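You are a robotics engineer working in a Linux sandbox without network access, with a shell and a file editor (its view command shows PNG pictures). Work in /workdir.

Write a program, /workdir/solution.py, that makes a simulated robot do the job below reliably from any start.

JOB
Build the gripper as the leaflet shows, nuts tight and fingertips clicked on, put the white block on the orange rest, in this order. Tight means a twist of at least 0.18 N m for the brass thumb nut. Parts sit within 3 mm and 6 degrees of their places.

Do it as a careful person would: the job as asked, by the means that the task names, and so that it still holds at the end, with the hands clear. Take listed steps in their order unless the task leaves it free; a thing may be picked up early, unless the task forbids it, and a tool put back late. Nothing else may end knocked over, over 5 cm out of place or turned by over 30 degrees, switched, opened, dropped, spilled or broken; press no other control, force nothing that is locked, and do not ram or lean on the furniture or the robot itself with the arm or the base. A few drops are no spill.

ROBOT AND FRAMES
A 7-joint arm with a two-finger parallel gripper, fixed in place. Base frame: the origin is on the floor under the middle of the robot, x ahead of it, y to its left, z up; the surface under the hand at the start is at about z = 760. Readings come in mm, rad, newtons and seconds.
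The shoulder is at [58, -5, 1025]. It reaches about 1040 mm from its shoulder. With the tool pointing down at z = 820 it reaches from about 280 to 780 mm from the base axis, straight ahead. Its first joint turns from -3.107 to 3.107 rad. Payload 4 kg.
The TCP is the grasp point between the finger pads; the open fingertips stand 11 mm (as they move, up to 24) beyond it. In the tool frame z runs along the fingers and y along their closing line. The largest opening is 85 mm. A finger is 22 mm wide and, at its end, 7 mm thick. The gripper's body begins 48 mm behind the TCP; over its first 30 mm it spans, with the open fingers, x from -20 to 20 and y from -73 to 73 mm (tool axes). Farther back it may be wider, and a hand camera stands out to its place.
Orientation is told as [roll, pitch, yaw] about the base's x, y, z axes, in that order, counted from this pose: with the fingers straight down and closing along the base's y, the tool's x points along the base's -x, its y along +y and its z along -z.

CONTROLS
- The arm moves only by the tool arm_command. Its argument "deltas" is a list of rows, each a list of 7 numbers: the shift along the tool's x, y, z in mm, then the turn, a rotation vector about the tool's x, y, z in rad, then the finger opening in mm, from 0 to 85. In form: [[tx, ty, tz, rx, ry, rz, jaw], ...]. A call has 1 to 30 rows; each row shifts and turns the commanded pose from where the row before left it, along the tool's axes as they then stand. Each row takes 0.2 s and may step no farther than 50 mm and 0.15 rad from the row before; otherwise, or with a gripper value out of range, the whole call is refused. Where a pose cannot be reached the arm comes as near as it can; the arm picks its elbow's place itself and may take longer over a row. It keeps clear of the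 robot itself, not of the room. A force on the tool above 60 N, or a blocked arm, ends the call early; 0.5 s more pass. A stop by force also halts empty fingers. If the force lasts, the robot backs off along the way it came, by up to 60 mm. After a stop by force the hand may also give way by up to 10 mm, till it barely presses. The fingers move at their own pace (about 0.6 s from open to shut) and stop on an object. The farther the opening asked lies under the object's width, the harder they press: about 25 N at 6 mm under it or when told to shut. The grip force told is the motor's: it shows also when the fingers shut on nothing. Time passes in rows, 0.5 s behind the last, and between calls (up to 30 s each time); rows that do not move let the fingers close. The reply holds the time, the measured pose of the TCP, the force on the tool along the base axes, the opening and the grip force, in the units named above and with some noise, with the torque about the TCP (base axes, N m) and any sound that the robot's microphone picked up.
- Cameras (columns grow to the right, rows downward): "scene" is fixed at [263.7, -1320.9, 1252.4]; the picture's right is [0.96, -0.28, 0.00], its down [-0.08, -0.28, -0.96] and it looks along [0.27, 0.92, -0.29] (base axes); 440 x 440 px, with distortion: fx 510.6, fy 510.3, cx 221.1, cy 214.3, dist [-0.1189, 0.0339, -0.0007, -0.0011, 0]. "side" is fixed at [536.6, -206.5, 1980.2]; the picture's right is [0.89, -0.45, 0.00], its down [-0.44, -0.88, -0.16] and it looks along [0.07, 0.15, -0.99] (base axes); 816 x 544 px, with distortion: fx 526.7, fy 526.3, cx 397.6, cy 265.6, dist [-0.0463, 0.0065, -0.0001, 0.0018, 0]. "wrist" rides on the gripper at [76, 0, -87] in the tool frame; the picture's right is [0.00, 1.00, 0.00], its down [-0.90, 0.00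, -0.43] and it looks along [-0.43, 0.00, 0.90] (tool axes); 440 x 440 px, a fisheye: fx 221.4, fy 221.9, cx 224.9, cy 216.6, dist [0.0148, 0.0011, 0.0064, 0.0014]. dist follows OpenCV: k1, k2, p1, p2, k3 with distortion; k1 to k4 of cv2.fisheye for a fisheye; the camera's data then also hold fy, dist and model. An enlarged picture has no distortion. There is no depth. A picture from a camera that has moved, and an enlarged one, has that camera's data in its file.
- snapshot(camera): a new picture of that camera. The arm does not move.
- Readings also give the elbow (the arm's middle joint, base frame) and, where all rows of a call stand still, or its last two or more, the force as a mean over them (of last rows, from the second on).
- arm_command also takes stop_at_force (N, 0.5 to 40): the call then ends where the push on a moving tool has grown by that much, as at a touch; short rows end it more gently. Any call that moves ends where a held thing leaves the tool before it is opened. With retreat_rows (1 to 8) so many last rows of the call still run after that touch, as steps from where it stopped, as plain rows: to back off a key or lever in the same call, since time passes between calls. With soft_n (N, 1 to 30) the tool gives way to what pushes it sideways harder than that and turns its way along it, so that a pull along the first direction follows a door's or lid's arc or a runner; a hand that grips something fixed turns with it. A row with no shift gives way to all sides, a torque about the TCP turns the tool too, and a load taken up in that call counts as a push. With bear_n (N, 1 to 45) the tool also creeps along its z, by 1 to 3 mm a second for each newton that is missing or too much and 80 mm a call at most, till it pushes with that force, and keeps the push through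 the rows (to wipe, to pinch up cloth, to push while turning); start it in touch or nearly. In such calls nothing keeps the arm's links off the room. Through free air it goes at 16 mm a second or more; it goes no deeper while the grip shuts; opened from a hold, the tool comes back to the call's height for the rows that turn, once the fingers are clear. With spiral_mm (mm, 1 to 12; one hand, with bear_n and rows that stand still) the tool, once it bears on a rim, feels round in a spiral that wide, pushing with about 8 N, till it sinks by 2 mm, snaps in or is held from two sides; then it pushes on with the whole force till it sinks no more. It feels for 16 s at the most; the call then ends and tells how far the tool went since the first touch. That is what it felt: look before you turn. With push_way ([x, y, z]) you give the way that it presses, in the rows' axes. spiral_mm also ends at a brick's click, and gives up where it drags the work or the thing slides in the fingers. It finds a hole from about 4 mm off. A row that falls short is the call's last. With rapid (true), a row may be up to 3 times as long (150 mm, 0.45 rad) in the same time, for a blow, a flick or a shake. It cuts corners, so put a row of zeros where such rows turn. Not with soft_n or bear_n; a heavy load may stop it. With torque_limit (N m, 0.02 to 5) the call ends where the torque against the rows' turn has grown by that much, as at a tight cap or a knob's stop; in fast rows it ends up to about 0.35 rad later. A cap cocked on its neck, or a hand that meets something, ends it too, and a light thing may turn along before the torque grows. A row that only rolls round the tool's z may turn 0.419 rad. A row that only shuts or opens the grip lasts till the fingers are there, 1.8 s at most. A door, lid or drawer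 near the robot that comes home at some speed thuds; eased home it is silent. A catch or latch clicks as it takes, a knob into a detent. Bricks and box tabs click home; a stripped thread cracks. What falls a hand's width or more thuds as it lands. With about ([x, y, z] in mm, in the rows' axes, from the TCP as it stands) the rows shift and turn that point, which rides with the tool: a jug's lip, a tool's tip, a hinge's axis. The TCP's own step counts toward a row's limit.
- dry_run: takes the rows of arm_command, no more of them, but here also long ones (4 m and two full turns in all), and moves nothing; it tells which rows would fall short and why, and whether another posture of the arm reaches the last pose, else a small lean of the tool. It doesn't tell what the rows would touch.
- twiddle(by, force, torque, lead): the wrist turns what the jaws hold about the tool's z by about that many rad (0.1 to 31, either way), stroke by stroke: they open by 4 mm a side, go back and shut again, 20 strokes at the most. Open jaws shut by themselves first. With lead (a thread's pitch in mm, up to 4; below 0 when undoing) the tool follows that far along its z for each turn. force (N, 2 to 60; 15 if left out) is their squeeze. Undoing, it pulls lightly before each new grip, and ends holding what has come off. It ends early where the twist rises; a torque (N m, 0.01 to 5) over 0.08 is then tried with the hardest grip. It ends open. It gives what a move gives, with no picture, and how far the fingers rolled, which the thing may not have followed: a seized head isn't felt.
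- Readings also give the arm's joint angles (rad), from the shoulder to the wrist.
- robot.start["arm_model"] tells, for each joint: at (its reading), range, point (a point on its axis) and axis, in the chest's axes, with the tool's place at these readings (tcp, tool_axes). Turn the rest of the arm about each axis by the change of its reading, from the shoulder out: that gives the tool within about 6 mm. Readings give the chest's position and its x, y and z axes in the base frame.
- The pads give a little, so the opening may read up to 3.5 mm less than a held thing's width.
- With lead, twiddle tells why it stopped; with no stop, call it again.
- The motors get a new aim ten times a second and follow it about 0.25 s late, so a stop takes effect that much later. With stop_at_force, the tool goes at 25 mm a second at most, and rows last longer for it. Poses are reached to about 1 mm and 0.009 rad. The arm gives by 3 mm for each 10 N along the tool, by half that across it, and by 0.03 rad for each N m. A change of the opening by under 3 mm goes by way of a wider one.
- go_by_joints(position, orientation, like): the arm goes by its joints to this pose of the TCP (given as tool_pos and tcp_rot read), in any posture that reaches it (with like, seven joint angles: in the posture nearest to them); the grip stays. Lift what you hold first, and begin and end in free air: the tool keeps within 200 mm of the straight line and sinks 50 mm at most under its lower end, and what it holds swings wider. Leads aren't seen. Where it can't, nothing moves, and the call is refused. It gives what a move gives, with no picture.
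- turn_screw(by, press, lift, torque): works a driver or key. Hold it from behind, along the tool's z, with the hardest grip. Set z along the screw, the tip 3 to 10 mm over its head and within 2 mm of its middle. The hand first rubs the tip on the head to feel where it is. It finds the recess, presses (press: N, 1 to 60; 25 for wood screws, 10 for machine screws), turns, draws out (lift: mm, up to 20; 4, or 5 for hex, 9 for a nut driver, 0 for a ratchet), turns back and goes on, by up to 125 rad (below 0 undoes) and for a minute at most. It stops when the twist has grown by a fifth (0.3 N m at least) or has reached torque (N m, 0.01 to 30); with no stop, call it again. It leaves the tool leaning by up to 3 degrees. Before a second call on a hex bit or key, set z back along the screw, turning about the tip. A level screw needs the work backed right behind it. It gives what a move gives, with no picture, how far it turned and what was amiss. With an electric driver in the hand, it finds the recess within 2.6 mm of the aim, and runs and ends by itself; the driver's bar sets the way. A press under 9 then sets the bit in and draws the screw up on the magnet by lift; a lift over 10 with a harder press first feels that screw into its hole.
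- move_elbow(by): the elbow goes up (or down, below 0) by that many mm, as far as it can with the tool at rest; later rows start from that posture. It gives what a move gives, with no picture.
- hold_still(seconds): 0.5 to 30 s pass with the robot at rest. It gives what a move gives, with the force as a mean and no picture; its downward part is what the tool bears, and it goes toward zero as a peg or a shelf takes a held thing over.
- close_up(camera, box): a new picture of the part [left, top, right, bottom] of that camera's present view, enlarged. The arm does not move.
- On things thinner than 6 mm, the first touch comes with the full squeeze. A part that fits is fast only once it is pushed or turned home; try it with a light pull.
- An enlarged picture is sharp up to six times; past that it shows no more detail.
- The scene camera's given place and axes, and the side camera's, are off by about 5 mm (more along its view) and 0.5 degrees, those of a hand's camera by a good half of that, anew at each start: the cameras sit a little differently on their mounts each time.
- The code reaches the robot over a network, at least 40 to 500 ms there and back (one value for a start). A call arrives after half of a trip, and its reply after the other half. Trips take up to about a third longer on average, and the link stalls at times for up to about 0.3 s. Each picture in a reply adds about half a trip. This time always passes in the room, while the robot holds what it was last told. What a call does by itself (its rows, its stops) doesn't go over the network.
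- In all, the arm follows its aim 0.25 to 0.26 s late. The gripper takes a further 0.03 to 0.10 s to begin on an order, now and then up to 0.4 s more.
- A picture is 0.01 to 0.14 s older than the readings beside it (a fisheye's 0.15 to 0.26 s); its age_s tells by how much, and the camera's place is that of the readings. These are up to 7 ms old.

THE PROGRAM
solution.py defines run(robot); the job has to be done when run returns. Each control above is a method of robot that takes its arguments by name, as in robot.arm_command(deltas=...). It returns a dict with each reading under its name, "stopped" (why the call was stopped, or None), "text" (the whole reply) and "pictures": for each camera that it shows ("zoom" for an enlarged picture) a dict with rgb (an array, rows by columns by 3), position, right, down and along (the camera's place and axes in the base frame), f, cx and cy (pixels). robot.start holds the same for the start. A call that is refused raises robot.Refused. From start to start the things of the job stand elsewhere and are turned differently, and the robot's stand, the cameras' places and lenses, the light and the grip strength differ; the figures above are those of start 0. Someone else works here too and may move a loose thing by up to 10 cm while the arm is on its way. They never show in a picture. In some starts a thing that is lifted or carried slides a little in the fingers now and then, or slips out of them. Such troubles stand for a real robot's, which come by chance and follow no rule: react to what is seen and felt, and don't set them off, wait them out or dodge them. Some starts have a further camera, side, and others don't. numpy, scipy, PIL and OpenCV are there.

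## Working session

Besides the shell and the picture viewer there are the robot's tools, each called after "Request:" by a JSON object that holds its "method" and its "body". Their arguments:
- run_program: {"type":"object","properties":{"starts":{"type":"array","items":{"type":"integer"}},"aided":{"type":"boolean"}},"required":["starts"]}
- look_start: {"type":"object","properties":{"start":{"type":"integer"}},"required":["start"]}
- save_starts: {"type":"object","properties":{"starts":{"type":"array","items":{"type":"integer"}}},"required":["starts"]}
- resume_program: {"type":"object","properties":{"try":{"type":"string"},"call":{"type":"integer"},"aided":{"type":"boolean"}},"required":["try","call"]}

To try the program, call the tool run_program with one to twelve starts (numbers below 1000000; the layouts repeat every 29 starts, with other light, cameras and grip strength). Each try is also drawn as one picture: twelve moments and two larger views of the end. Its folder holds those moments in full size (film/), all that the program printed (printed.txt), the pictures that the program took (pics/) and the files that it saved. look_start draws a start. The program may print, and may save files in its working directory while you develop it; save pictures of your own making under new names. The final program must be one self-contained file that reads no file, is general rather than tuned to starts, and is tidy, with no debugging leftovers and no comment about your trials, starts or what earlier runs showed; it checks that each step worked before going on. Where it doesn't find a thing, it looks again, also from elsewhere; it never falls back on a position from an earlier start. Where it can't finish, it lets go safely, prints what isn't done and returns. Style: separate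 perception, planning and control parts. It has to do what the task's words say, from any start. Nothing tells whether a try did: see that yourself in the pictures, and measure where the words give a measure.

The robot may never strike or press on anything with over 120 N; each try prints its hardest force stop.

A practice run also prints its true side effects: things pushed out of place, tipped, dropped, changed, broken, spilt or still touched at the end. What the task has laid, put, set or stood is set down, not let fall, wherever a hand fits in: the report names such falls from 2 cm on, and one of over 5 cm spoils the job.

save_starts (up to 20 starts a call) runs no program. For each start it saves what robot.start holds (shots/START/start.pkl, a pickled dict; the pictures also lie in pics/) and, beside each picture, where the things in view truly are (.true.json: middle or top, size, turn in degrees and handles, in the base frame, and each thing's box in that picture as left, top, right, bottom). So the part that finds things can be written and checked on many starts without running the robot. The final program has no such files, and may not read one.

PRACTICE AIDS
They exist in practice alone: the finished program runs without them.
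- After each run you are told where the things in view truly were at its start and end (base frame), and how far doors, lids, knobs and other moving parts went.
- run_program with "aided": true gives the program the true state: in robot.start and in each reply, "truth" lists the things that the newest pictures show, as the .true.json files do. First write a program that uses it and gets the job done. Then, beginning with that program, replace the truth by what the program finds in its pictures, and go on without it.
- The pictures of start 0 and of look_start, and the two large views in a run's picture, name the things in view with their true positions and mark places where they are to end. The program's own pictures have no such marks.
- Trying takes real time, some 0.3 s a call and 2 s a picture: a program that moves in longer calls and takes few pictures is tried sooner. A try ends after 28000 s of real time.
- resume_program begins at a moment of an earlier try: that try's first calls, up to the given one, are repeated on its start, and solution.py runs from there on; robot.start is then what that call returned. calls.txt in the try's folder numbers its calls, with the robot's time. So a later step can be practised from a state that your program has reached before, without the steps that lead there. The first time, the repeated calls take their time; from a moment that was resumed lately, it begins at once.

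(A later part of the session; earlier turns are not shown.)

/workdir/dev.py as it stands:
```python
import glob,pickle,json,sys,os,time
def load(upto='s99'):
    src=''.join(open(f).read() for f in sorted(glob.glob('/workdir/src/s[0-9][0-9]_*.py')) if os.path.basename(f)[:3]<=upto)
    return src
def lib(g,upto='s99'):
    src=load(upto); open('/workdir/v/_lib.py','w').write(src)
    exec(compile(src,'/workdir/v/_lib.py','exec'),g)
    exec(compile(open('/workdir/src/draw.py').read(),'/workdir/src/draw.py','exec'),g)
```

View /workdir/v/a.png

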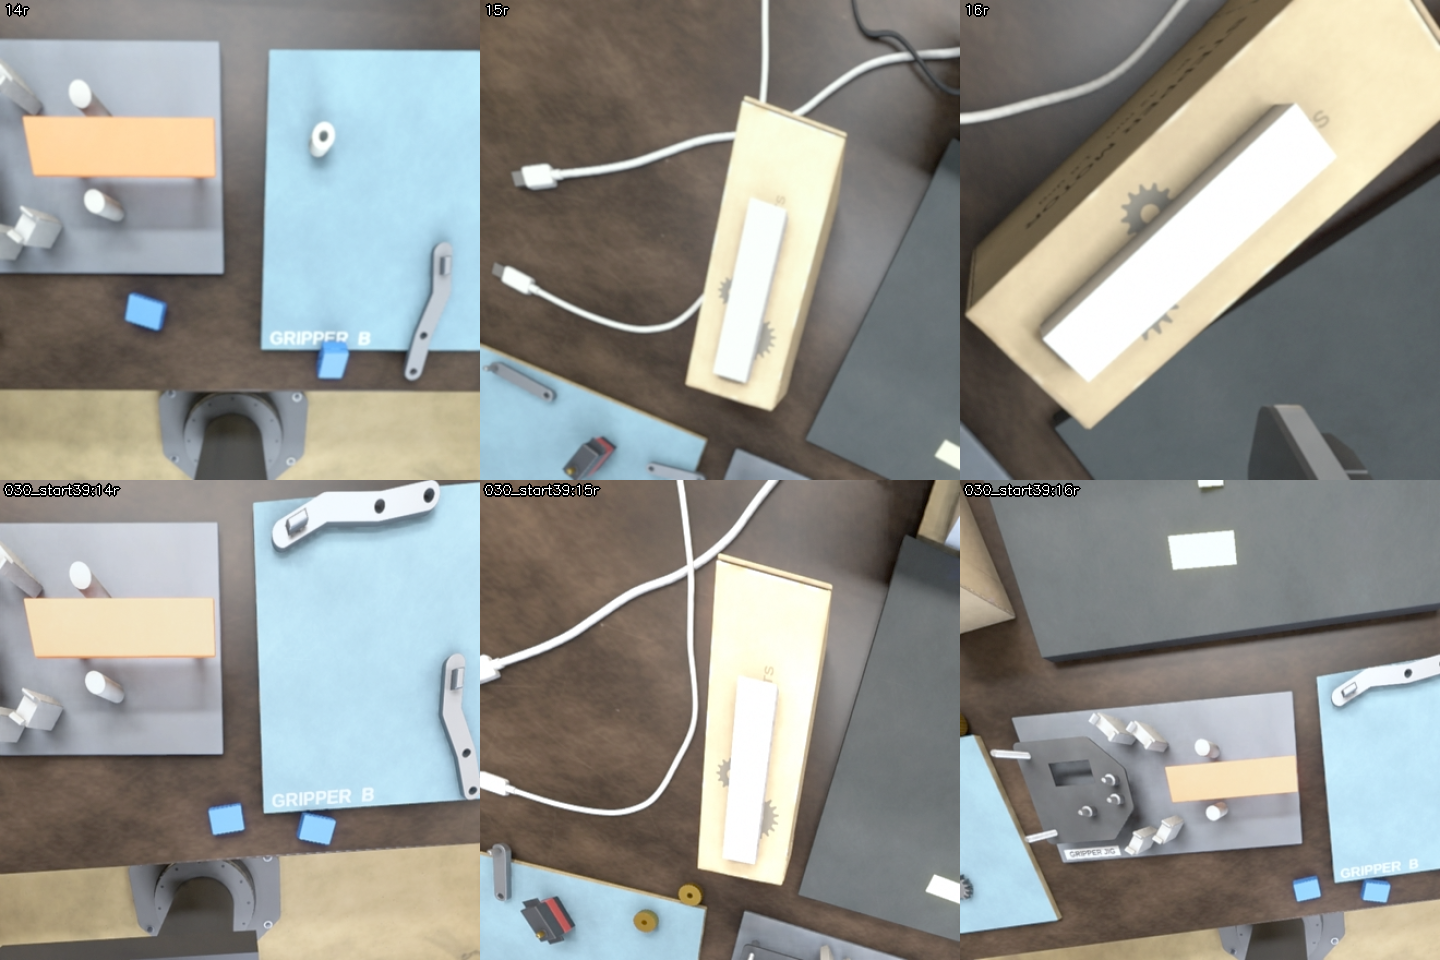

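```bash
cd /workdir; echo == 39; grep survey runs/030_start39/log.txt | cut -c1-60,500- | rev | cut -c1-100 | rev; awk '/STEP 14 /,0' runs/030_start39/log.txt | cut -c1-200 | head -70; echo == 37;  awk '/STEP 11 /,0' runs/030_start37/log.txt | cut -c1-200 | head -50
```

```text
== 39
STEP 14 white block call 650 clock 1154 real 2480 cpu 166
survey v165 left finger 0.36; servo 0.39; link 0.43; spacer 0.52; link 0.44; spacer 0.51; spacer 0.49; servo 0.35; link 0.37; spacer 0.42; spacer 0.40; link 0.36; spacer 0.42; spacer 0.39; thumb nut 0
  onjig v166 white block g0.34 [ 524.   99.  788.] t99 err[-171.1  -78.1  -95. ] tiltNone
  id v169 white block g0.40 [ 526.  107.  777.] t180 err[-169.4  -70.  -105.8] tiltNone 2s
survey v182 white block 0.51; white block 0.38; left finger 0.36; white block 0.37; white block 0.34; servo 0.39; spacer 0.52; link 0.44; servo 0.35; link 0.37; spacer 0.42; link 0.36; spacer 0.42; th
  id v183 white block g0.30 [ 597. -613.  764.] t13 err[ -97.9 -789.6 -119.1] tiltNone 2s
  id v185 white block g0.08 [ 645.  105.  772.] t90 err[ -50.5  -71.8 -110.5] tiltNone 2s
  id v187 white block g0.36 [672. -69. 773.] t94 err[ -26.5 -241.1 -110.1] tiltNone 2s
  id v189 white block g0.16 [ 681.  194.  772.] t98 err[ -31.7  -17.  -110.8] tiltNone 2s
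!! Setback in fitting the white block: no white block was found.
survey v201 left finger 0.36; servo 0.39; spacer 0.52; link 0.44; servo 0.35; link 0.37; spacer 0.42; link 0.36; spacer 0.42; thumb nut 0.36; spacer 0.37; link 0.34; thumb nut 0.35; thumb nut 0.34; li
  to_seat 0.1(g0.1 s0.0 e0.0) w24 o36/32 lean 0/0 0s
  confirm v202 d[ 0.2 -0.1 -0. ] r[ 0. -0.  0.] err[-0.9  0.6  0.1] tiltNone
  took w20.9 g9
   #806 arm_com {} z914.4 F [-0.8 -0.2  0.8] Tz -0.02 w30.9 g0  {'heard': 'thud'}
  DROP [-98.3 217.  132.6]
!! Setback in fitting the white block: forced.
  id v204 white block g0.86 [ 677.  139.  768.] t0 err[-1.2  0.1  0.1] tiltNone 2s
  to_seat 1.9(g0.7 s0.6 e0.6) w24 o36/32 lean 7/7 8s
  confirm v206 d[ 0.3 -0.2 -0. ] r[-0. -0. -0.] err[-1.5  0.3  0. ] tiltNone
   #823 arm_com {'stop_at_force': 4} z801.2 F [-0.4  0.1  1.7] Tz -0.02 w35.8 g0 stopped in row 9: FORCE; 
!! Setback in fitting the white block: the fingers did not get a good hold of it.
  id v208 white block g0.86 [ 677.  139.  768.] t0 err[-1.3  0.3  0.1] tiltNone 2s
  to_seat None
  to_mat None
  drag (array([-100.7,  191.7,   40. ]), array([-3.6, 59.9,  0. ])) 67s
   #840 arm_com {'stop_at_force': 3} z801.1 F [-0.3  0.4 -0.8] Tz -0.01 w0.0 g28 stopped in row 23: FORCE 
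  id v210 white block g0.39 [ 716.  141.  768.] t0 err[ 37.9   2.4   0.1] tiltNone 1s
  id v212 white block g0.19 [703. -70. 771.] t93 err[  25.5 -209.2    3.3] tiltNone 1s
survey v223 left finger 0.36; servo 0.39; spacer 0.52; link 0.44; servo 0.35; link 0.37; spacer 0.42; link 0.36; spacer 0.42; thumb nut 0.36; spacer 0.37; link 0.34; thumb nut 0.35; thumb nut 0.34; li
  to_seat 2.4(g0.3 s0.6 e1.6) w24 o36/32 lean 22/23 6s
  to_mat 1.1(g0.3 s0.6 e0.3) w24 o36/32 lean 22/23 7s
  confirm v224 d[-0.8  0.  -0. ] r[ 0.  0. -0.] err[-2.1  0.3  0.4] tiltNone
   #893 arm_com {'stop_at_force': 4} z802.4 F [-0.9  0.1  0.4] Tz 0.00 w35.0 g0 stopped in row 11: FORCE 
!! Setback in fitting the white block: the fingers did not get a good hold of it.
  id v226 white block g0.89 [ 677.  139.  768.] t0 err[-1.3  0.2  0.1] tiltNone 1s
  to_seat 3.1(g0.7 s1.8 e0.6) w24 o36/32 lean 7/7 6s
  confirm v228 d[ 0.2  0.1  0. ] r[-0. -0. -0.] err[-1.5  0.1  0.1] tiltNone
   #910 arm_com {'stop_at_force': 4} z801.2 F [-0.6 -0.6  1. ] Tz 0.01 w35.3 g0 stopped in row 10: FORCE 
!! Setback in fitting the white block: the fingers did not get a good hold of it.
  id v230 white block g0.88 [ 677.  139.  768.] t0 err[-1.2  0.   0.1] tiltNone 1s
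  to_seat None
  to_mat None
  drag (array([-102.5,  209.7,   40. ]), array([-3.6, 59.9,  0. ])) 54s
   #927 arm_com {'stop_at_force': 3} z801.0 F [ 1.1  0.3  1.4] Tz 0.04 w0.0 g25 stopped in row 24: FORCE 
  id v232 white block g0.36 [ 718.  141.  768.] t0 err[ 39.8   2.5   0.1] tiltNone 1s
survey v243 left finger 0.36; servo 0.39; spacer 0.52; link 0.44; servo 0.35; link 0.37; spacer 0.42; link 0.36; spacer 0.42; thumb nut 0.36; spacer 0.37; link 0.34; thumb nut 0.35; thumb nut 0.34; li
  to_seat 3.4(g0.9 s0.8 e1.7) w24 o36/32 lean 22/22 7s
  to_mat 2.4(g0.9 s0.8 e0.7) w24 o36/32 lean 22/23 14s
  confirm v244 d[-0.6 -0.5 -0. ] r[ 0.  0. -0.] err[-2.  -0.1  0.5] tiltNone
   #974 arm_com {'stop_at_force': 4} z802.4 F [ 0.3  0.8  0.3] Tz 0.02 w35.7 g0 stopped in row 10: FORCE 
!! Setback in fitting the white block: the fingers did not get a good hold of it.
  id v246 white block g0.85 [ 677.  139.  768.] t0 err[-1.3  0.3  0.1] tiltNone 1s
  to_seat 3.6(g0.3 s1.8 e1.6) w24 o36/32 lean 22/23 11s
  confirm v248 d[-0.9 -0.3 -0. ] r[ 0.   0.  -0.1] err[-2.2 -0.1  0. ] tiltNone
   #991 arm_com {'stop_at_force': 4} z802.2 F [ 0.2  0.2  0.1] Tz -0.03 w36.1 g1 stopped in row 11: FORCE 
!! Setback in fitting the white block: the fingers did not get a good hold of it.
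  id v250 white block g0.87 [ 677.  139.  768.] t0 err[-1.3 -0.   0.1] tiltNone 1s
  to_seat 4.3(g0.7 s3.0 e0.6) w24 o36/32 lean 7/7 10s
  to_mat 3.9(g0.9 s2.3 e0.7) w24 o36/32 lean 22/23 26s
  confirm v252 d[ 0.7 -0.1 -0. ] r[ 0. -0. -0.] err[-2.   0.1  0.1] tiltNone
   #1008 arm_com {'stop_at_force': 4} z802.4 F [-0.5  0.8  0.8] Tz 0.02 w35.2 g0 stopped in row 10: FORCE 
!! Setback in fitting the white block: the fingers did not get a good hold of it.
  id v254 white block g0.89 [ 677.  139.  768.] t0 err[-1.2  0.2  0.1] tiltNone 1s
  to_seat 4.3(g0.7 s3.0 e0.6) w24 o36/32 lean 7/7 12s
  confirm v256 d[ 0.2  0.1  0. ] r[-0. -0. -0.] err[-1.4  0.1  0.1] tiltNone
   #1025 arm_com {'stop_at_force': 4} z801.0 F [ 0.   0.6  1. ] Tz -0.01 w35.7 g0 stopped in row 9: FORCE; 
!! Setback in fitting the white block: the fingers did not get a good hold of it.
!! Stopped: fitting the white block did not work out.
!! Not done: the white block is not fitted.
== 37
STEP 11 thumb nut call 445 clock 945 real 1932 cpu 123
  id v104 thumb nut g0.25 [ 862.  633.  775.] t70 err[ 209.3  368.7    7.8] tilt0 2s
  id v106 thumb nut g0.18 [ 862.  651.  778.] t60 err[ 208.9  387.1   10.6] tilt0 2s
survey v115 fingertip 0.88; fingertip 0.63; thumb nut 0.57; thumb nut 0.47; spacer 0.52; spacer 0.50; spacer 0.50; spacer 0.50; thumb nut 0.44; spacer 0.44; link 0.38; servo 0.32; spacer 0.33; thumb n
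  id v116 thumb nut g0.19 [ 707. -449.  763.] t71 err[ 101.4 -645.7  -79.3] tilt0 1s
  id v118 thumb nut g0.12 [ 371. -262.  770.] t77 err[-234.6 -459.1  -72.1] tilt0 2s
  id v120 thumb nut g0.23 [ 860.  632.  780.] t66 err[ 207.3  368.    13.2] tilt0 2s
  id v122 thumb nut g0.16 [ 859.  648.  783.] t65 err[ 205.7  384.3   16.3] tilt0 2s
  id v124 thumb nut g0.14 [ 689. -488.  760.] t90 err[  83.2 -684.9  -81.9] tilt0 2s
  onjig v126 
survey v136 fingertip 0.85; fingertip 0.60; spacer 0.52; thumb nut 0.45; spacer 0.50; spacer 0.50; thumb nut 0.45; thumb nut 0.45; spacer 0.44; link 0.38; servo 0.32; thumb nut 0.33; spacer 0.33; thum
  id v137 thumb nut g0.15 [ 368. -315.  760.] t90 err[-237.6 -512.1  -82. ] tilt0 1s
  id v139 thumb nut g0.25 [ 867.  618.  769.] t70 err[ 213.6  353.9    2.3] tilt0 1s
  id v141 thumb nut g0.39 [ 715.  500.  766.] t92 err[ 61.9 236.4  -1.2] tilt0 1s
  id v143 thumb nut g0.17 [ 860.  588.  777.] t112 err[ 207.3  323.7    9.8] tilt0 1s
  id v145 thumb nut g0.19 [ 693. -488.  758.] t0 err[  86.6 -685.3  -84.3] tilt0 1s
  id v147 thumb nut g0.16 [ 851.  598.  767.] t116 err[197.8 334.4  -0.2] tilt0 1s
!! Setback in fitting the thumb nut: no thumb nut was found.
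survey v156 fingertip 0.88; fingertip 0.63; thumb nut 0.57; spacer 0.52; thumb nut 0.45; spacer 0.50; thumb nut 0.46; spacer 0.50; thumb nut 0.41; thumb nut 0.39; link 0.38; thumb nut 0.38; thumb nut 
  id v157 thumb nut g0.19 [ 706. -451.  764.] t103 err[ 100.3 -648.1  -78.4] tilt0 1s
  id v159 thumb nut g0.25 [ 861.  630.  779.] t66 err[ 208.1  365.5   11.7] tilt0 1s
  id v161 thumb nut g0.16 [ 372. -289.  770.] t77 err[-234.3 -485.5  -71.7] tilt0 1s
  id v163 thumb nut g0.17 [ 858.  595.  763.] t48 err[205.  331.3  -4.1] tilt0 1s
  id v165 thumb nut g0.39 [ 814.  500.  765.] t105 err[160.6 236.5  -1.5] tilt0 1s
  id v167 thumb nut g0.14 [ 372. -238.  770.] t77 err[-234.4 -434.6  -71.6] tilt0 1s
  id v169 thumb nut g0.24 [ 851.  597.  767.] t116 err[197.6 333.4  -0. ] tilt0 1s
  id v171 thumb nut g0.40 [ 715.  500.  766.] t93 err[ 61.8 236.4  -1.1] tilt0 1s
  onjig v173 
  id v176 thumb nut g0.26 [ 851.  641.  793.] t61 err[ 197.8  376.7   25.9] tilt0 2s
survey v185 fingertip 0.84; fingertip 0.61; spacer 0.52; spacer 0.50; spacer 0.50; thumb nut 0.45; thumb nut 0.44; link 0.38; thumb nut 0.37; thumb nut 0.36; servo 0.32; thumb nut 0.33; spacer 0.33; s
  id v186 thumb nut g0.25 [ 863.  618.  776.] t66 err[ 209.7  354.2    8.9] tilt0 2s
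  id v188 thumb nut g0.32 [ 715.  500.  768.] t90 err[  61.7  235.7    1. ] tilt0 2s
  id v190 thumb nut g0.12 [ 371. -316.  773.] t76 err[-235.1 -513.3  -69.3] tilt0 2s
  id v192 thumb nut g0.09 [ 368. -307.  758.] t70 err[-238.5 -503.7  -83.9] tilt0 2s
  id v194 thumb nut g0.15 [ 695. -489.  761.] t67 err[  89.3 -685.7  -81.5] tilt0 2s
  id v196 thumb nut g0.41 [ 813.  500.  765.] t73 err[160.3 236.3  -2.3] tilt0 2s
  id v198 thumb nut g0.14 [ 859.  603.  759.] t136 err[205.6 338.5  -8. ] tilt0 2s
!! Setback in fitting the thumb nut: no thumb nut was found.
survey v207 fingertip 0.88; thumb nut 0.58; spacer 0.52; spacer 0.50; thumb nut 0.46; spacer 0.50; fingertip 0.38; thumb nut 0.41; link 0.38; thumb nut 0.39; fingertip 0.37; servo 0.32; thumb nut 0.34
  id v208 thumb nut g0.21 [ 707. -449.  763.] t72 err[ 101.2 -645.5  -78.8] tilt0 1s
  id v210 thumb nut g0.22 [ 865.  632.  773.] t66 err[ 211.6  367.6    6.1] tilt0 2s
  id v212 thumb nut g0.06 [ 368. -238.  759.] t0 err[-238.4 -435.2  -83.4] tilt0 1s
  id v214 thumb nut g0.11 [ 855.  594.  773.] t90 err[ 201.7  329.9    5.9] tilt0 2s
  id v216 thumb nut g0.44 [ 814.  500.  764.] t74 err[160.5 236.2  -3. ] tilt0 1s
  id v218 thumb nut g0.22 [ 852.  640.  794.] t56 err[ 198.6  376.3   26.7] tilt0 1s
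  id v220 thumb nut g0.41 [ 715.  501.  765.] t93 err[ 61.8 236.5  -1.5] tilt0 1s
  id v222 thumb nut g0.16 [ 372. -288.  770.] t78 err[-234.3 -485.4  -71.7] tilt0 2s
  onjig v224 
survey v234 fingertip 0.84; fingertip 0.63; spacer 0.52; thumb nut 0.45; spacer 0.50; spacer 0.50; thumb nut 0.45; thumb nut 0.42; link 0.38; thumb nut 0.35; servo 0.32; thumb nut 0.34; spacer 0.33; s
  id v235 thumb nut g0.05 [ 368. -296.  754.] t101 err[-237.7 -492.7  -88.3] tilt0 1sbash: rev: command not found
bash: rev: command not found
```

```bash
cd /workdir; echo == 46; awk '/STEP 5 /,0' runs/030_start46/log.txt | cut -c1-200 | head -20; echo == 47;  awk '/STEP 6 /,0' runs/030_start47/log.txt | cut -c1-250 | head -50
```

```text
== 46
STEP 5 left finger call 309 clock 634 real 1246 cpu 122
  id v75 left finger g0.82 [ 340. -290.  768.] t0 err[-0.8  0.4  0.4] tilt0 2s
  to_seat 0.7(g0.6 s0.0 e0.1) w15 o26/22 lean 0/0 1s
  confirm v77 d[-0.4 -0.2  0. ] r[ 0.   0.  -0.1] err[-0.5  0.   0.4] tilt0
  took w14.7 g41
   #326 arm_com {} z837.8 F [ 0.5 -0.4  0.7] Tz 0.00 w0.0 g33  {'heard': 'thud'}
  DROP [ 342.4 -168.6   60.1]
!! Setback in fitting the left finger: forced.
  id v79 right finger g0.80 [ 362.   18.  768.] t0 err[-0.4  0.1  0.4] tilt0 3s
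  id v81 right finger g0.14 [ 688. -264.  788.] t77 err[ 326.2 -282.5   20.1] tilt0 2s
  id v83 left finger g0.11 [688. -66. 801.] t149 err[326.5 -84.2  33.4] tilt0 2s
  id v85 left finger g0.26 [488. -97. 763.] t80 err[ 125.7 -114.5   -4.5] tilt0 2s
  id v87 left finger g0.10 [ 651. -539.  763.] t166 err[ 289.3 -557.4   -4.8] tilt0 2s
  id v89 left finger g0.17 [476. -92. 782.] t77 err[ 113.9 -110.3   14. ] tilt0 2s
  id v91 left finger g0.06 [ 332. -121.  781.] t166 err[ -30.2 -138.9   13.2] tilt0 1s
survey v100 cover 0.83; right finger 0.80; fingertip 0.83; thumb nut 0.88; thumb nut 0.87; fingertip 0.73; left finger 0.40; spacer 0.86; spacer 0.88; left finger 0.46; left finger 0.42; spacer 0.65; 
  id v101 right finger g0.78 [ 361.   18.  768.] t0 err[-0.5  0.1  0.4] tilt0 2s
  id v103 left finger g0.27 [ 463.  132.  775.] t63 err[ 100.7  113.9    7.3] tilt0 3s
  id v105 left finger g0.27 [ 660.  417.  764.] t88 err[298.  398.8  -4.1] tilt0 3s
  id v107 left finger g0.26 [ 783.  412.  774.] t59 err[ 421.   393.6    5.9] tilt0 3s
== 47
STEP 6 right finger call 515 clock 1115 real 2315 cpu 335
  id v124 right finger g0.72 [ 426. -166.  778.] t0 err[-0.9 -0.   0.5] tilt0 1s
  to_seat 0.7(g0.6 s0.0 e0.1) w15 o26/22 lean 0/0 1s
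  confirm v126 d[-0.4 -0.1  0. ] r[-0.  -0.   0.1] err[-1.   0.3  0.5] tilt0
  took w14.7 g33
  DROP [ 67.9 -17.3  94.7]
!! Setback in fitting the right finger: forced.
  inspect v128 g0.13 d[ 1.   0.6  0. ] r[-0.  -0.   2.2] err[-81.3   6.2  -0.5] tilt0
  onjig v130 
  id v133 right finger g0.18 [ 570.   19.  775.] t109 err[ 83.9 -51.1 -54.1] tilt0 2s
  id v135 right finger g0.21 [ 374.  112.  773.] t78 err[-36.4 115.7 -33.7] tilt47 2s
  id v137 right finger g0.34 [ 381.  180.  771.] t115 err[-105.3  109.7  -57.9] tilt0 2s
  id v139 right finger g0.06 [ 268.  250.  747.] t76 err[-217.6  180.1  -82.4] tilt0 1s
  id v141 right finger g0.18 [636. -18. 781.] t110 err[149.8 -88.3 -48.2] tilt0 1s
  id v143 right finger g0.18 [636. -19. 780.] t92 err[150.  -89.3 -48.7] tilt0 1s
  id v145 right finger g0.17 [678. -24. 772.] t166 err[192.3 -93.6 -57.1] tilt0 1s
  id v147 right finger g0.11 [281. -84. 769.] t80 err[-129.   -80.1  -38.2] tilt47 2s
survey v156 cover 0.82; fingertip 0.88; fingertip 0.73; thumb nut 0.87; thumb nut 0.74; spacer 0.72; spacer 0.73; right finger 0.40; right finger 0.43; right finger 0.40; right finger 0.38; right finger 0.38; spacer 0.53; spacer 0.52; six 0.35; right
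  id v157 right finger g0.16 [ 275.  158.  773.] t83 err[-134.6  162.2  -34. ] tilt47 2s
  id v159 right finger g0.03 [ 716.  277.  805.] t88 err[230.1 207.2 -23.8] tilt0 2s
  id v161 right finger g0.19 [ 610.  456.  769.] t92 err[124.  386.1 -59.9] tilt0 2s
  id v163 right finger g0.28 [ 390.  177.  773.] t108 err[-96.4 107.  -55.8] tilt0 3s
  id v165 right finger g0.12 [281. -70. 769.] t80 err[-129.1  -65.7  -37.6] tilt47 2s
  id v167 right finger g0.29 [ 442.  235.  779.] t80 err[-44.3 165.4 -50.5] tilt0 3s
  id v169 right finger g0.18 [ 225.  224.  781.] t80 err[-184.8  228.5  -25.9] tilt47 2s
  id v171 right finger g0.30 [ 733.  471.  762.] t83 err[247.2 400.6 -66.6] tilt0 2s
  onjig v173 right finger g0.29 [ 399.  164.  813.] t108 err[-87.   94.4 -15.7] tilt0
  id v176 right finger g0.19 [ 267. -247.  778.] t107 err[-142.7 -243.4  -28.8] tilt47 3s
  id v178 right finger g0.22 [ 391.  170.  814.] t106 err[-95.  100.1 -15.3] tilt0 2s
  id v180 right finger g0.14 [272. -76. 766.] t82 err[-137.6  -72.2  -40.7] tilt47 2s
  id v182 right finger g0.11 [ 248.  189.  769.] t156 err[-162.2  192.7  -37.5] tilt47 2s
  id v184 right finger g0.11 [262. -11. 760.] t180 err[-148.4   -6.6  -47.2] tilt47 2s
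  id v186 right finger g0.10 [ 227. -274.  776.] t105 err[-182.6 -269.6  -31.1] tilt47 2s
  id v188 right finger g0.09 [ 169. -245.  780.] t172 err[-240.8 -240.9  -26.9] tilt47 2s
  id v190 right finger g0.16 [ 617.  166.  773.] t102 err[130.8  95.8 -56. ] tilt0 2s
survey v199 cover 0.70; fingertip 0.77; thumb nut 0.88; fingertip 0.75; thumb nut 0.82; spacer 0.68; spacer 0.70; spacer 0.77; right finger 0.41; spacer 0.61; right finger 0.37; spacer 0.52; spacer 0.51; right finger 0.37; spacer 0.46; spacer 0.46; r
  id v200 right finger g0.19 [ 367.   11.  777.] t78 err[-43.2  15.2 -29.8] tilt47 2s
  id v202 right finger g0.30 [ 390.  187.  772.] t95 err[-95.9 116.7 -57.3] tilt0 2s
  id v204 right finger g0.13 [ 284. -107.  769.] t96 err[-126.1 -102.8  -38.5] tilt47 1s
  id v206 right finger g0.15 [ 281.  217.  768.] t78 err[-129.3  221.   -39.1] tilt47 1s
  id v208 right finger g0.21 [166. -87. 767.] t64 err[-244.3  -82.9  -40.4] tilt47 1s
  id v210 right finger g0.10 [ 242. -109.  802.] t90 err[-167.8 -104.7   -5.1] tilt47 1s
!! Setback in fitting the right finger: no right finger was found.
survey v219 cover 0.82; fingertip 0.81; fingertip 0.74; thumb nut 0.88; thumb nut 0.73; spacer 0.73; spacer 0.73; right finger 0.42; spacer 0.63; spacer 0.66; spacer 0.56; right finger 0.40; right finger 0.39; spacer 0.50; spacer 0.50; spacer 0.47; t
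  id v220 right finger g0.03 [ 715.  276.  790.] t90 err[228.7 205.9 -38.6] tilt0 1s
  id v222 right finger g0.13 [281. -65. 768.] t79 err[-129.2  -60.5  -38.6] tilt47 1s
  id v224 right finger g0.11 [ 282.  182.  762.] t80 err[-128.2  186.4  -44.6] tilt47 1s
  id v226 right finger g0.24 [418. -50. 758.] t101 err[  7.7 -46.1 -48.7] tilt47 1s
  id v228 right finger g0.29 [ 390.  177.  773.] t108 err[-96.3 107.  -56.5] tilt0 1s
  id v230 right finger g0.29 [ 430.  226.  783.] t98 err[-55.6 156.3 -46.3] tilt0 1s
```

```bash
cd /workdir; ./py v/vw.py 030_start47 130r 131r 132r 030_start46:76r 030_start46:78r 030_start39:206r
```

```text
(no output)
```

View /workdir/v/a.png

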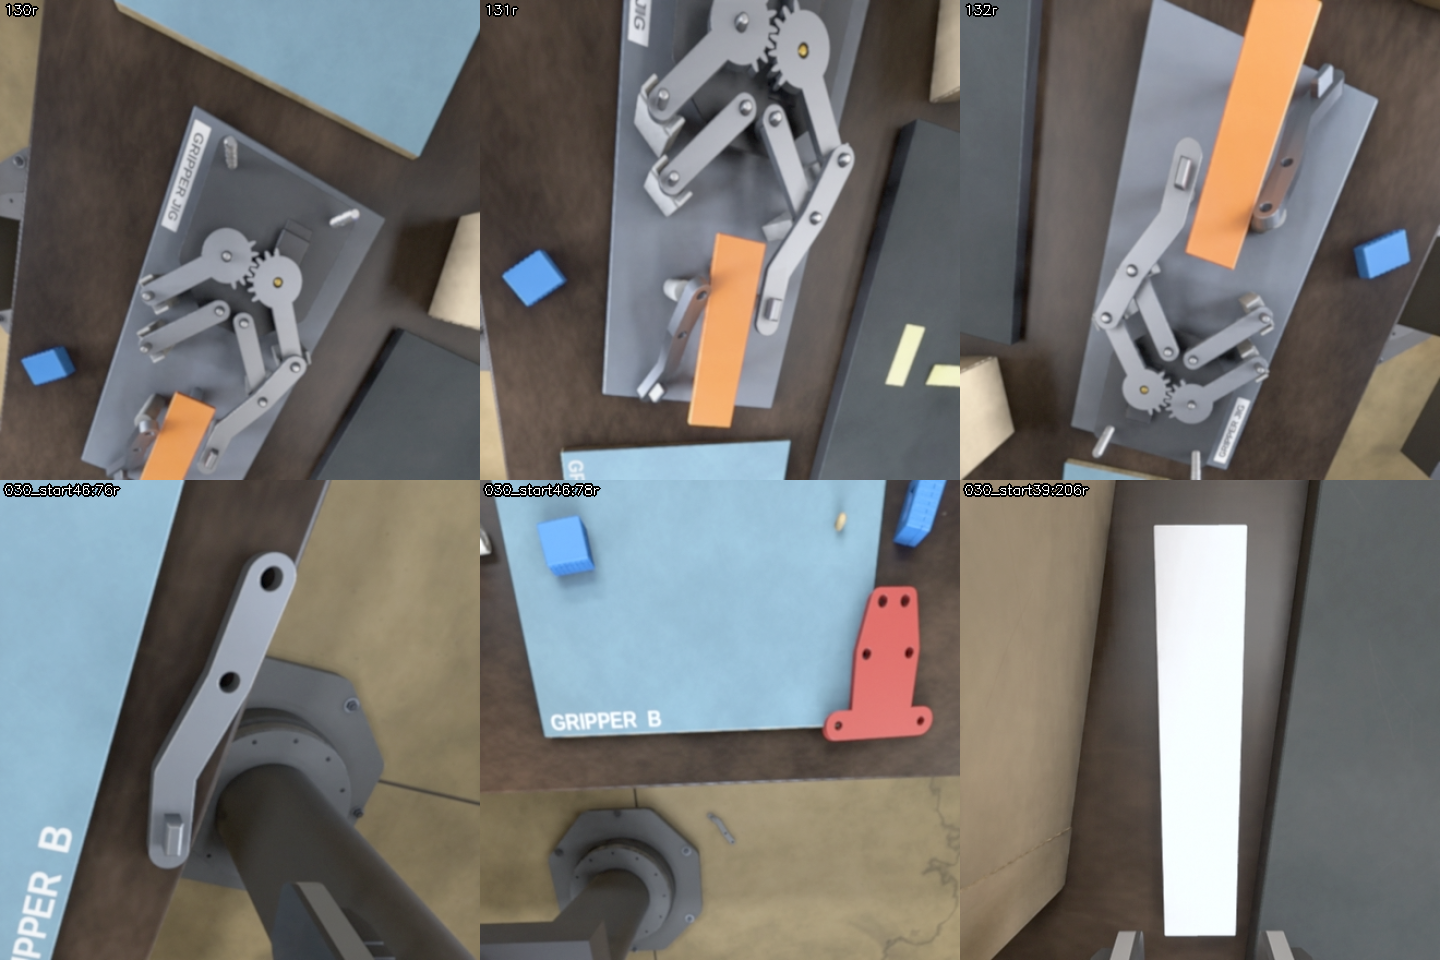

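```bash
cd /workdir; for f in runs/02[4-9]_*/log.txt runs/030_*/log.txt; do grep -n "slipped out\|did not get where\|caught on" $f | sed "s|^|$(echo $f | cut -d/ -f2) |" ; done | cut -c1-150; sed -n 1,235p src/s15_shapes.py | grep -n "PATCH\|MAT\b\|def slab_shape\|BLOCK\|_Z\b" | head -50
```

```text
025_start0 53:!! Setback in fitting the link: it slipped out of the fingers.
025_start0 55:!! Setback in fitting the link: the arm did not get where it was sent.
025_start0 136:!! Setback in fitting the cover: it slipped out of the fingers.
025_start0 138:!! Setback in fitting the cover: the arm did not get where it was sent.
027_start23 84:!! Setback in fitting the link: the arm did not get where it was sent.
027_start23 86:!! Setback in fitting the link: the arm did not get where it was sent.
027_start6 21:!! Setback in fitting the servo: it slipped out of the fingers.
027_start6 23:!! Setback in fitting the servo: the arm did not get where it was sent.
027_start6 102:!! Setback in fitting the left finger: it slipped out of the fingers.
027_start6 104:!! Setback in fitting the left finger: the arm did not get where it was sent.
029_start1 153:!! Setback in fitting the thumb nut: the arm did not get where it was sent.
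029_start28 33:!! Setback in fitting the gear arm with seven teeth: the arm did not get where it was sent.
029_start3 13:!! Setback in fitting the servo: the arm did not get where it was sent.
029_start3 79:!! Setback in fitting the link: the arm did not get where it was sent.
029_start6 28:!! Setback in fitting the servo: the arm did not get where it was sent.
029_start6 36:!! Setback in fitting the servo: the arm did not get where it was sent.
030_start40 130:!! Setback in fitting the spacer: the arm did not get where it was sent.
030_start41 58:!! Setback in fitting the link: the arm did not get where it was sent.
030_start41 199:!! Setback in fitting the thumb nut: the arm did not get where it was sent.
030_start44 168:!! Setback in fitting the cover: it caught on the jig.
030_start44 177:!! Setback in fitting the cover: it caught on the jig.
030_start44 186:!! Setback in fitting the cover: it caught on the jig.
030_start44 195:!! Setback in fitting the cover: the arm did not get where it was sent.
030_start44 234:!! Setback in fitting the thumb nut: the arm did not get where it was sent.
030_start44 236:!! Setback in fitting the thumb nut: the arm did not get where it was sent.
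030_start45 135:!! Setback in fitting the spacer: it slipped out of the fingers.
030_start45 137:!! Setback in fitting the spacer: the arm did not get where it was sent.
030_start45 203:!! Setback in fitting the fingertip: the arm did not get where it was sent.
030_start46 59:!! Setback in fitting the link: it slipped out of the fingers.
030_start46 61:!! Setback in fitting the link: the arm did not get where it was sent.
5:BASE_Z, PLATE_Z, ARM_Z, FINGER_Z, DECK_Z, STUD_TOP = 8.0, 40.0, 52.0, 60.0, 68.0, 85.0
6:TABLE_Z, GROOVE_Z, THREAD_LENGTH, SNAP_TRAVEL, TIGHT = 760.0, 11.1, 6.5, 5.0, 0.25
7:REST_MIDDLE, REST_SIZE = np.array([82.0, 0.0, DECK_Z]), (122.0, 30.8)
13:    jig.prism(rectangle(-144.8, 145.2, -75, 75), 0, BASE_Z, top=0.5, bottom=0, walls=0)
14:    jig.rim(rectangle(-138.5, -72, -71.7, -60.3), BASE_Z, 1)
16:    jig.prism(half + mirrored(half), PLATE_Z - 3, PLATE_Z, [rectangle(-103.8, -62.2, 7.35, 28.65)], walls=0)
17:    jig.prism(rectangle(21.2, 143, -15.4, 15.4), DECK_Z - 4, DECK_Z, top=0.7)
19:        jig.prism(circle(x, 0, 5), BASE_Z, DECK_Z - 4 if x > 0 else PLATE_Z - 3, top=0, bottom=0, walls=0)
21:        jig.pin(STUD[0], side * STUD[1], 3, PLATE_Z, STUD_TOP, 1.2, 2.0)
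22:        jig.pin(TAB[0], side * TAB[1], 7, BASE_Z, FINGER_Z)
25:                jig.pin(x, side * y, 5.1, PLATE_Z, ARM_Z).pin(x, side * y, 3, ARM_Z, 65, 3, 1.6)
32:            jig.prism(across(-11.2, 11.2), BASE_Z, ARM_Z, top=0.4, bottom=0.4, walls=0.6)
34:                jig.prism(across(ear * 6.5, ear * 11.2), ARM_Z, 58.2, top=0.3, bottom=0, walls=0,
101:def slab_shape(length_x, length_y, height):
155:JIG, MAT, PATCH = jig_shape(), slab_shape(270, 210, 10), slab_shape(24, 46, 3)
177:BLOCK = Kind("white block", block_shape(), "white", [Pinch(pose((0, 0, 8)), 24.5, 58, 8)], spins=2, flips=True,
183:         Step(DRIVEN_ARM, flat_pose(*GEAR_AXIS, ARM_Z, ARM_ANGLE), 8),
184:         Step(IDLE_ARM, flat_pose(GEAR_AXIS[0], -GEAR_AXIS[1], ARM_Z, -ARM_ANGLE), 13),
185:         *(Step(LINK, flat_pose(LINK_AXIS[0], side * LINK_AXIS[1], ARM_Z, side * ARM_ANGLE), 13) for side in (1, -1)),
186:         Step(LEFT_FINGER, flat_pose(*KNUCKLE, FINGER_Z), 13),
187:         Step(RIGHT_FINGER, flat_pose(KNUCKLE[0], -KNUCKLE[1], FINGER_Z), 13),
188:         *(Step(SPACER, flat_pose(STUD[0], side * STUD[1], PLATE_Z), 45) for side in (1, -1)),
189:         Step(COVER, flat_pose(GEAR_AXIS[0], 0, FINGER_Z), 25),
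190:         *(Step(NUT, flat_pose(STUD[0], side * STUD[1], DECK_Z), 17) for side in (1, -1)),
191:         *(Step(FINGERTIP, flat_pose(TAB[0], side * TAB[1], DECK_Z), 9) for side in (1, -1)),
192:         Step(BLOCK, pose(REST_MIDDLE), 17)]
```

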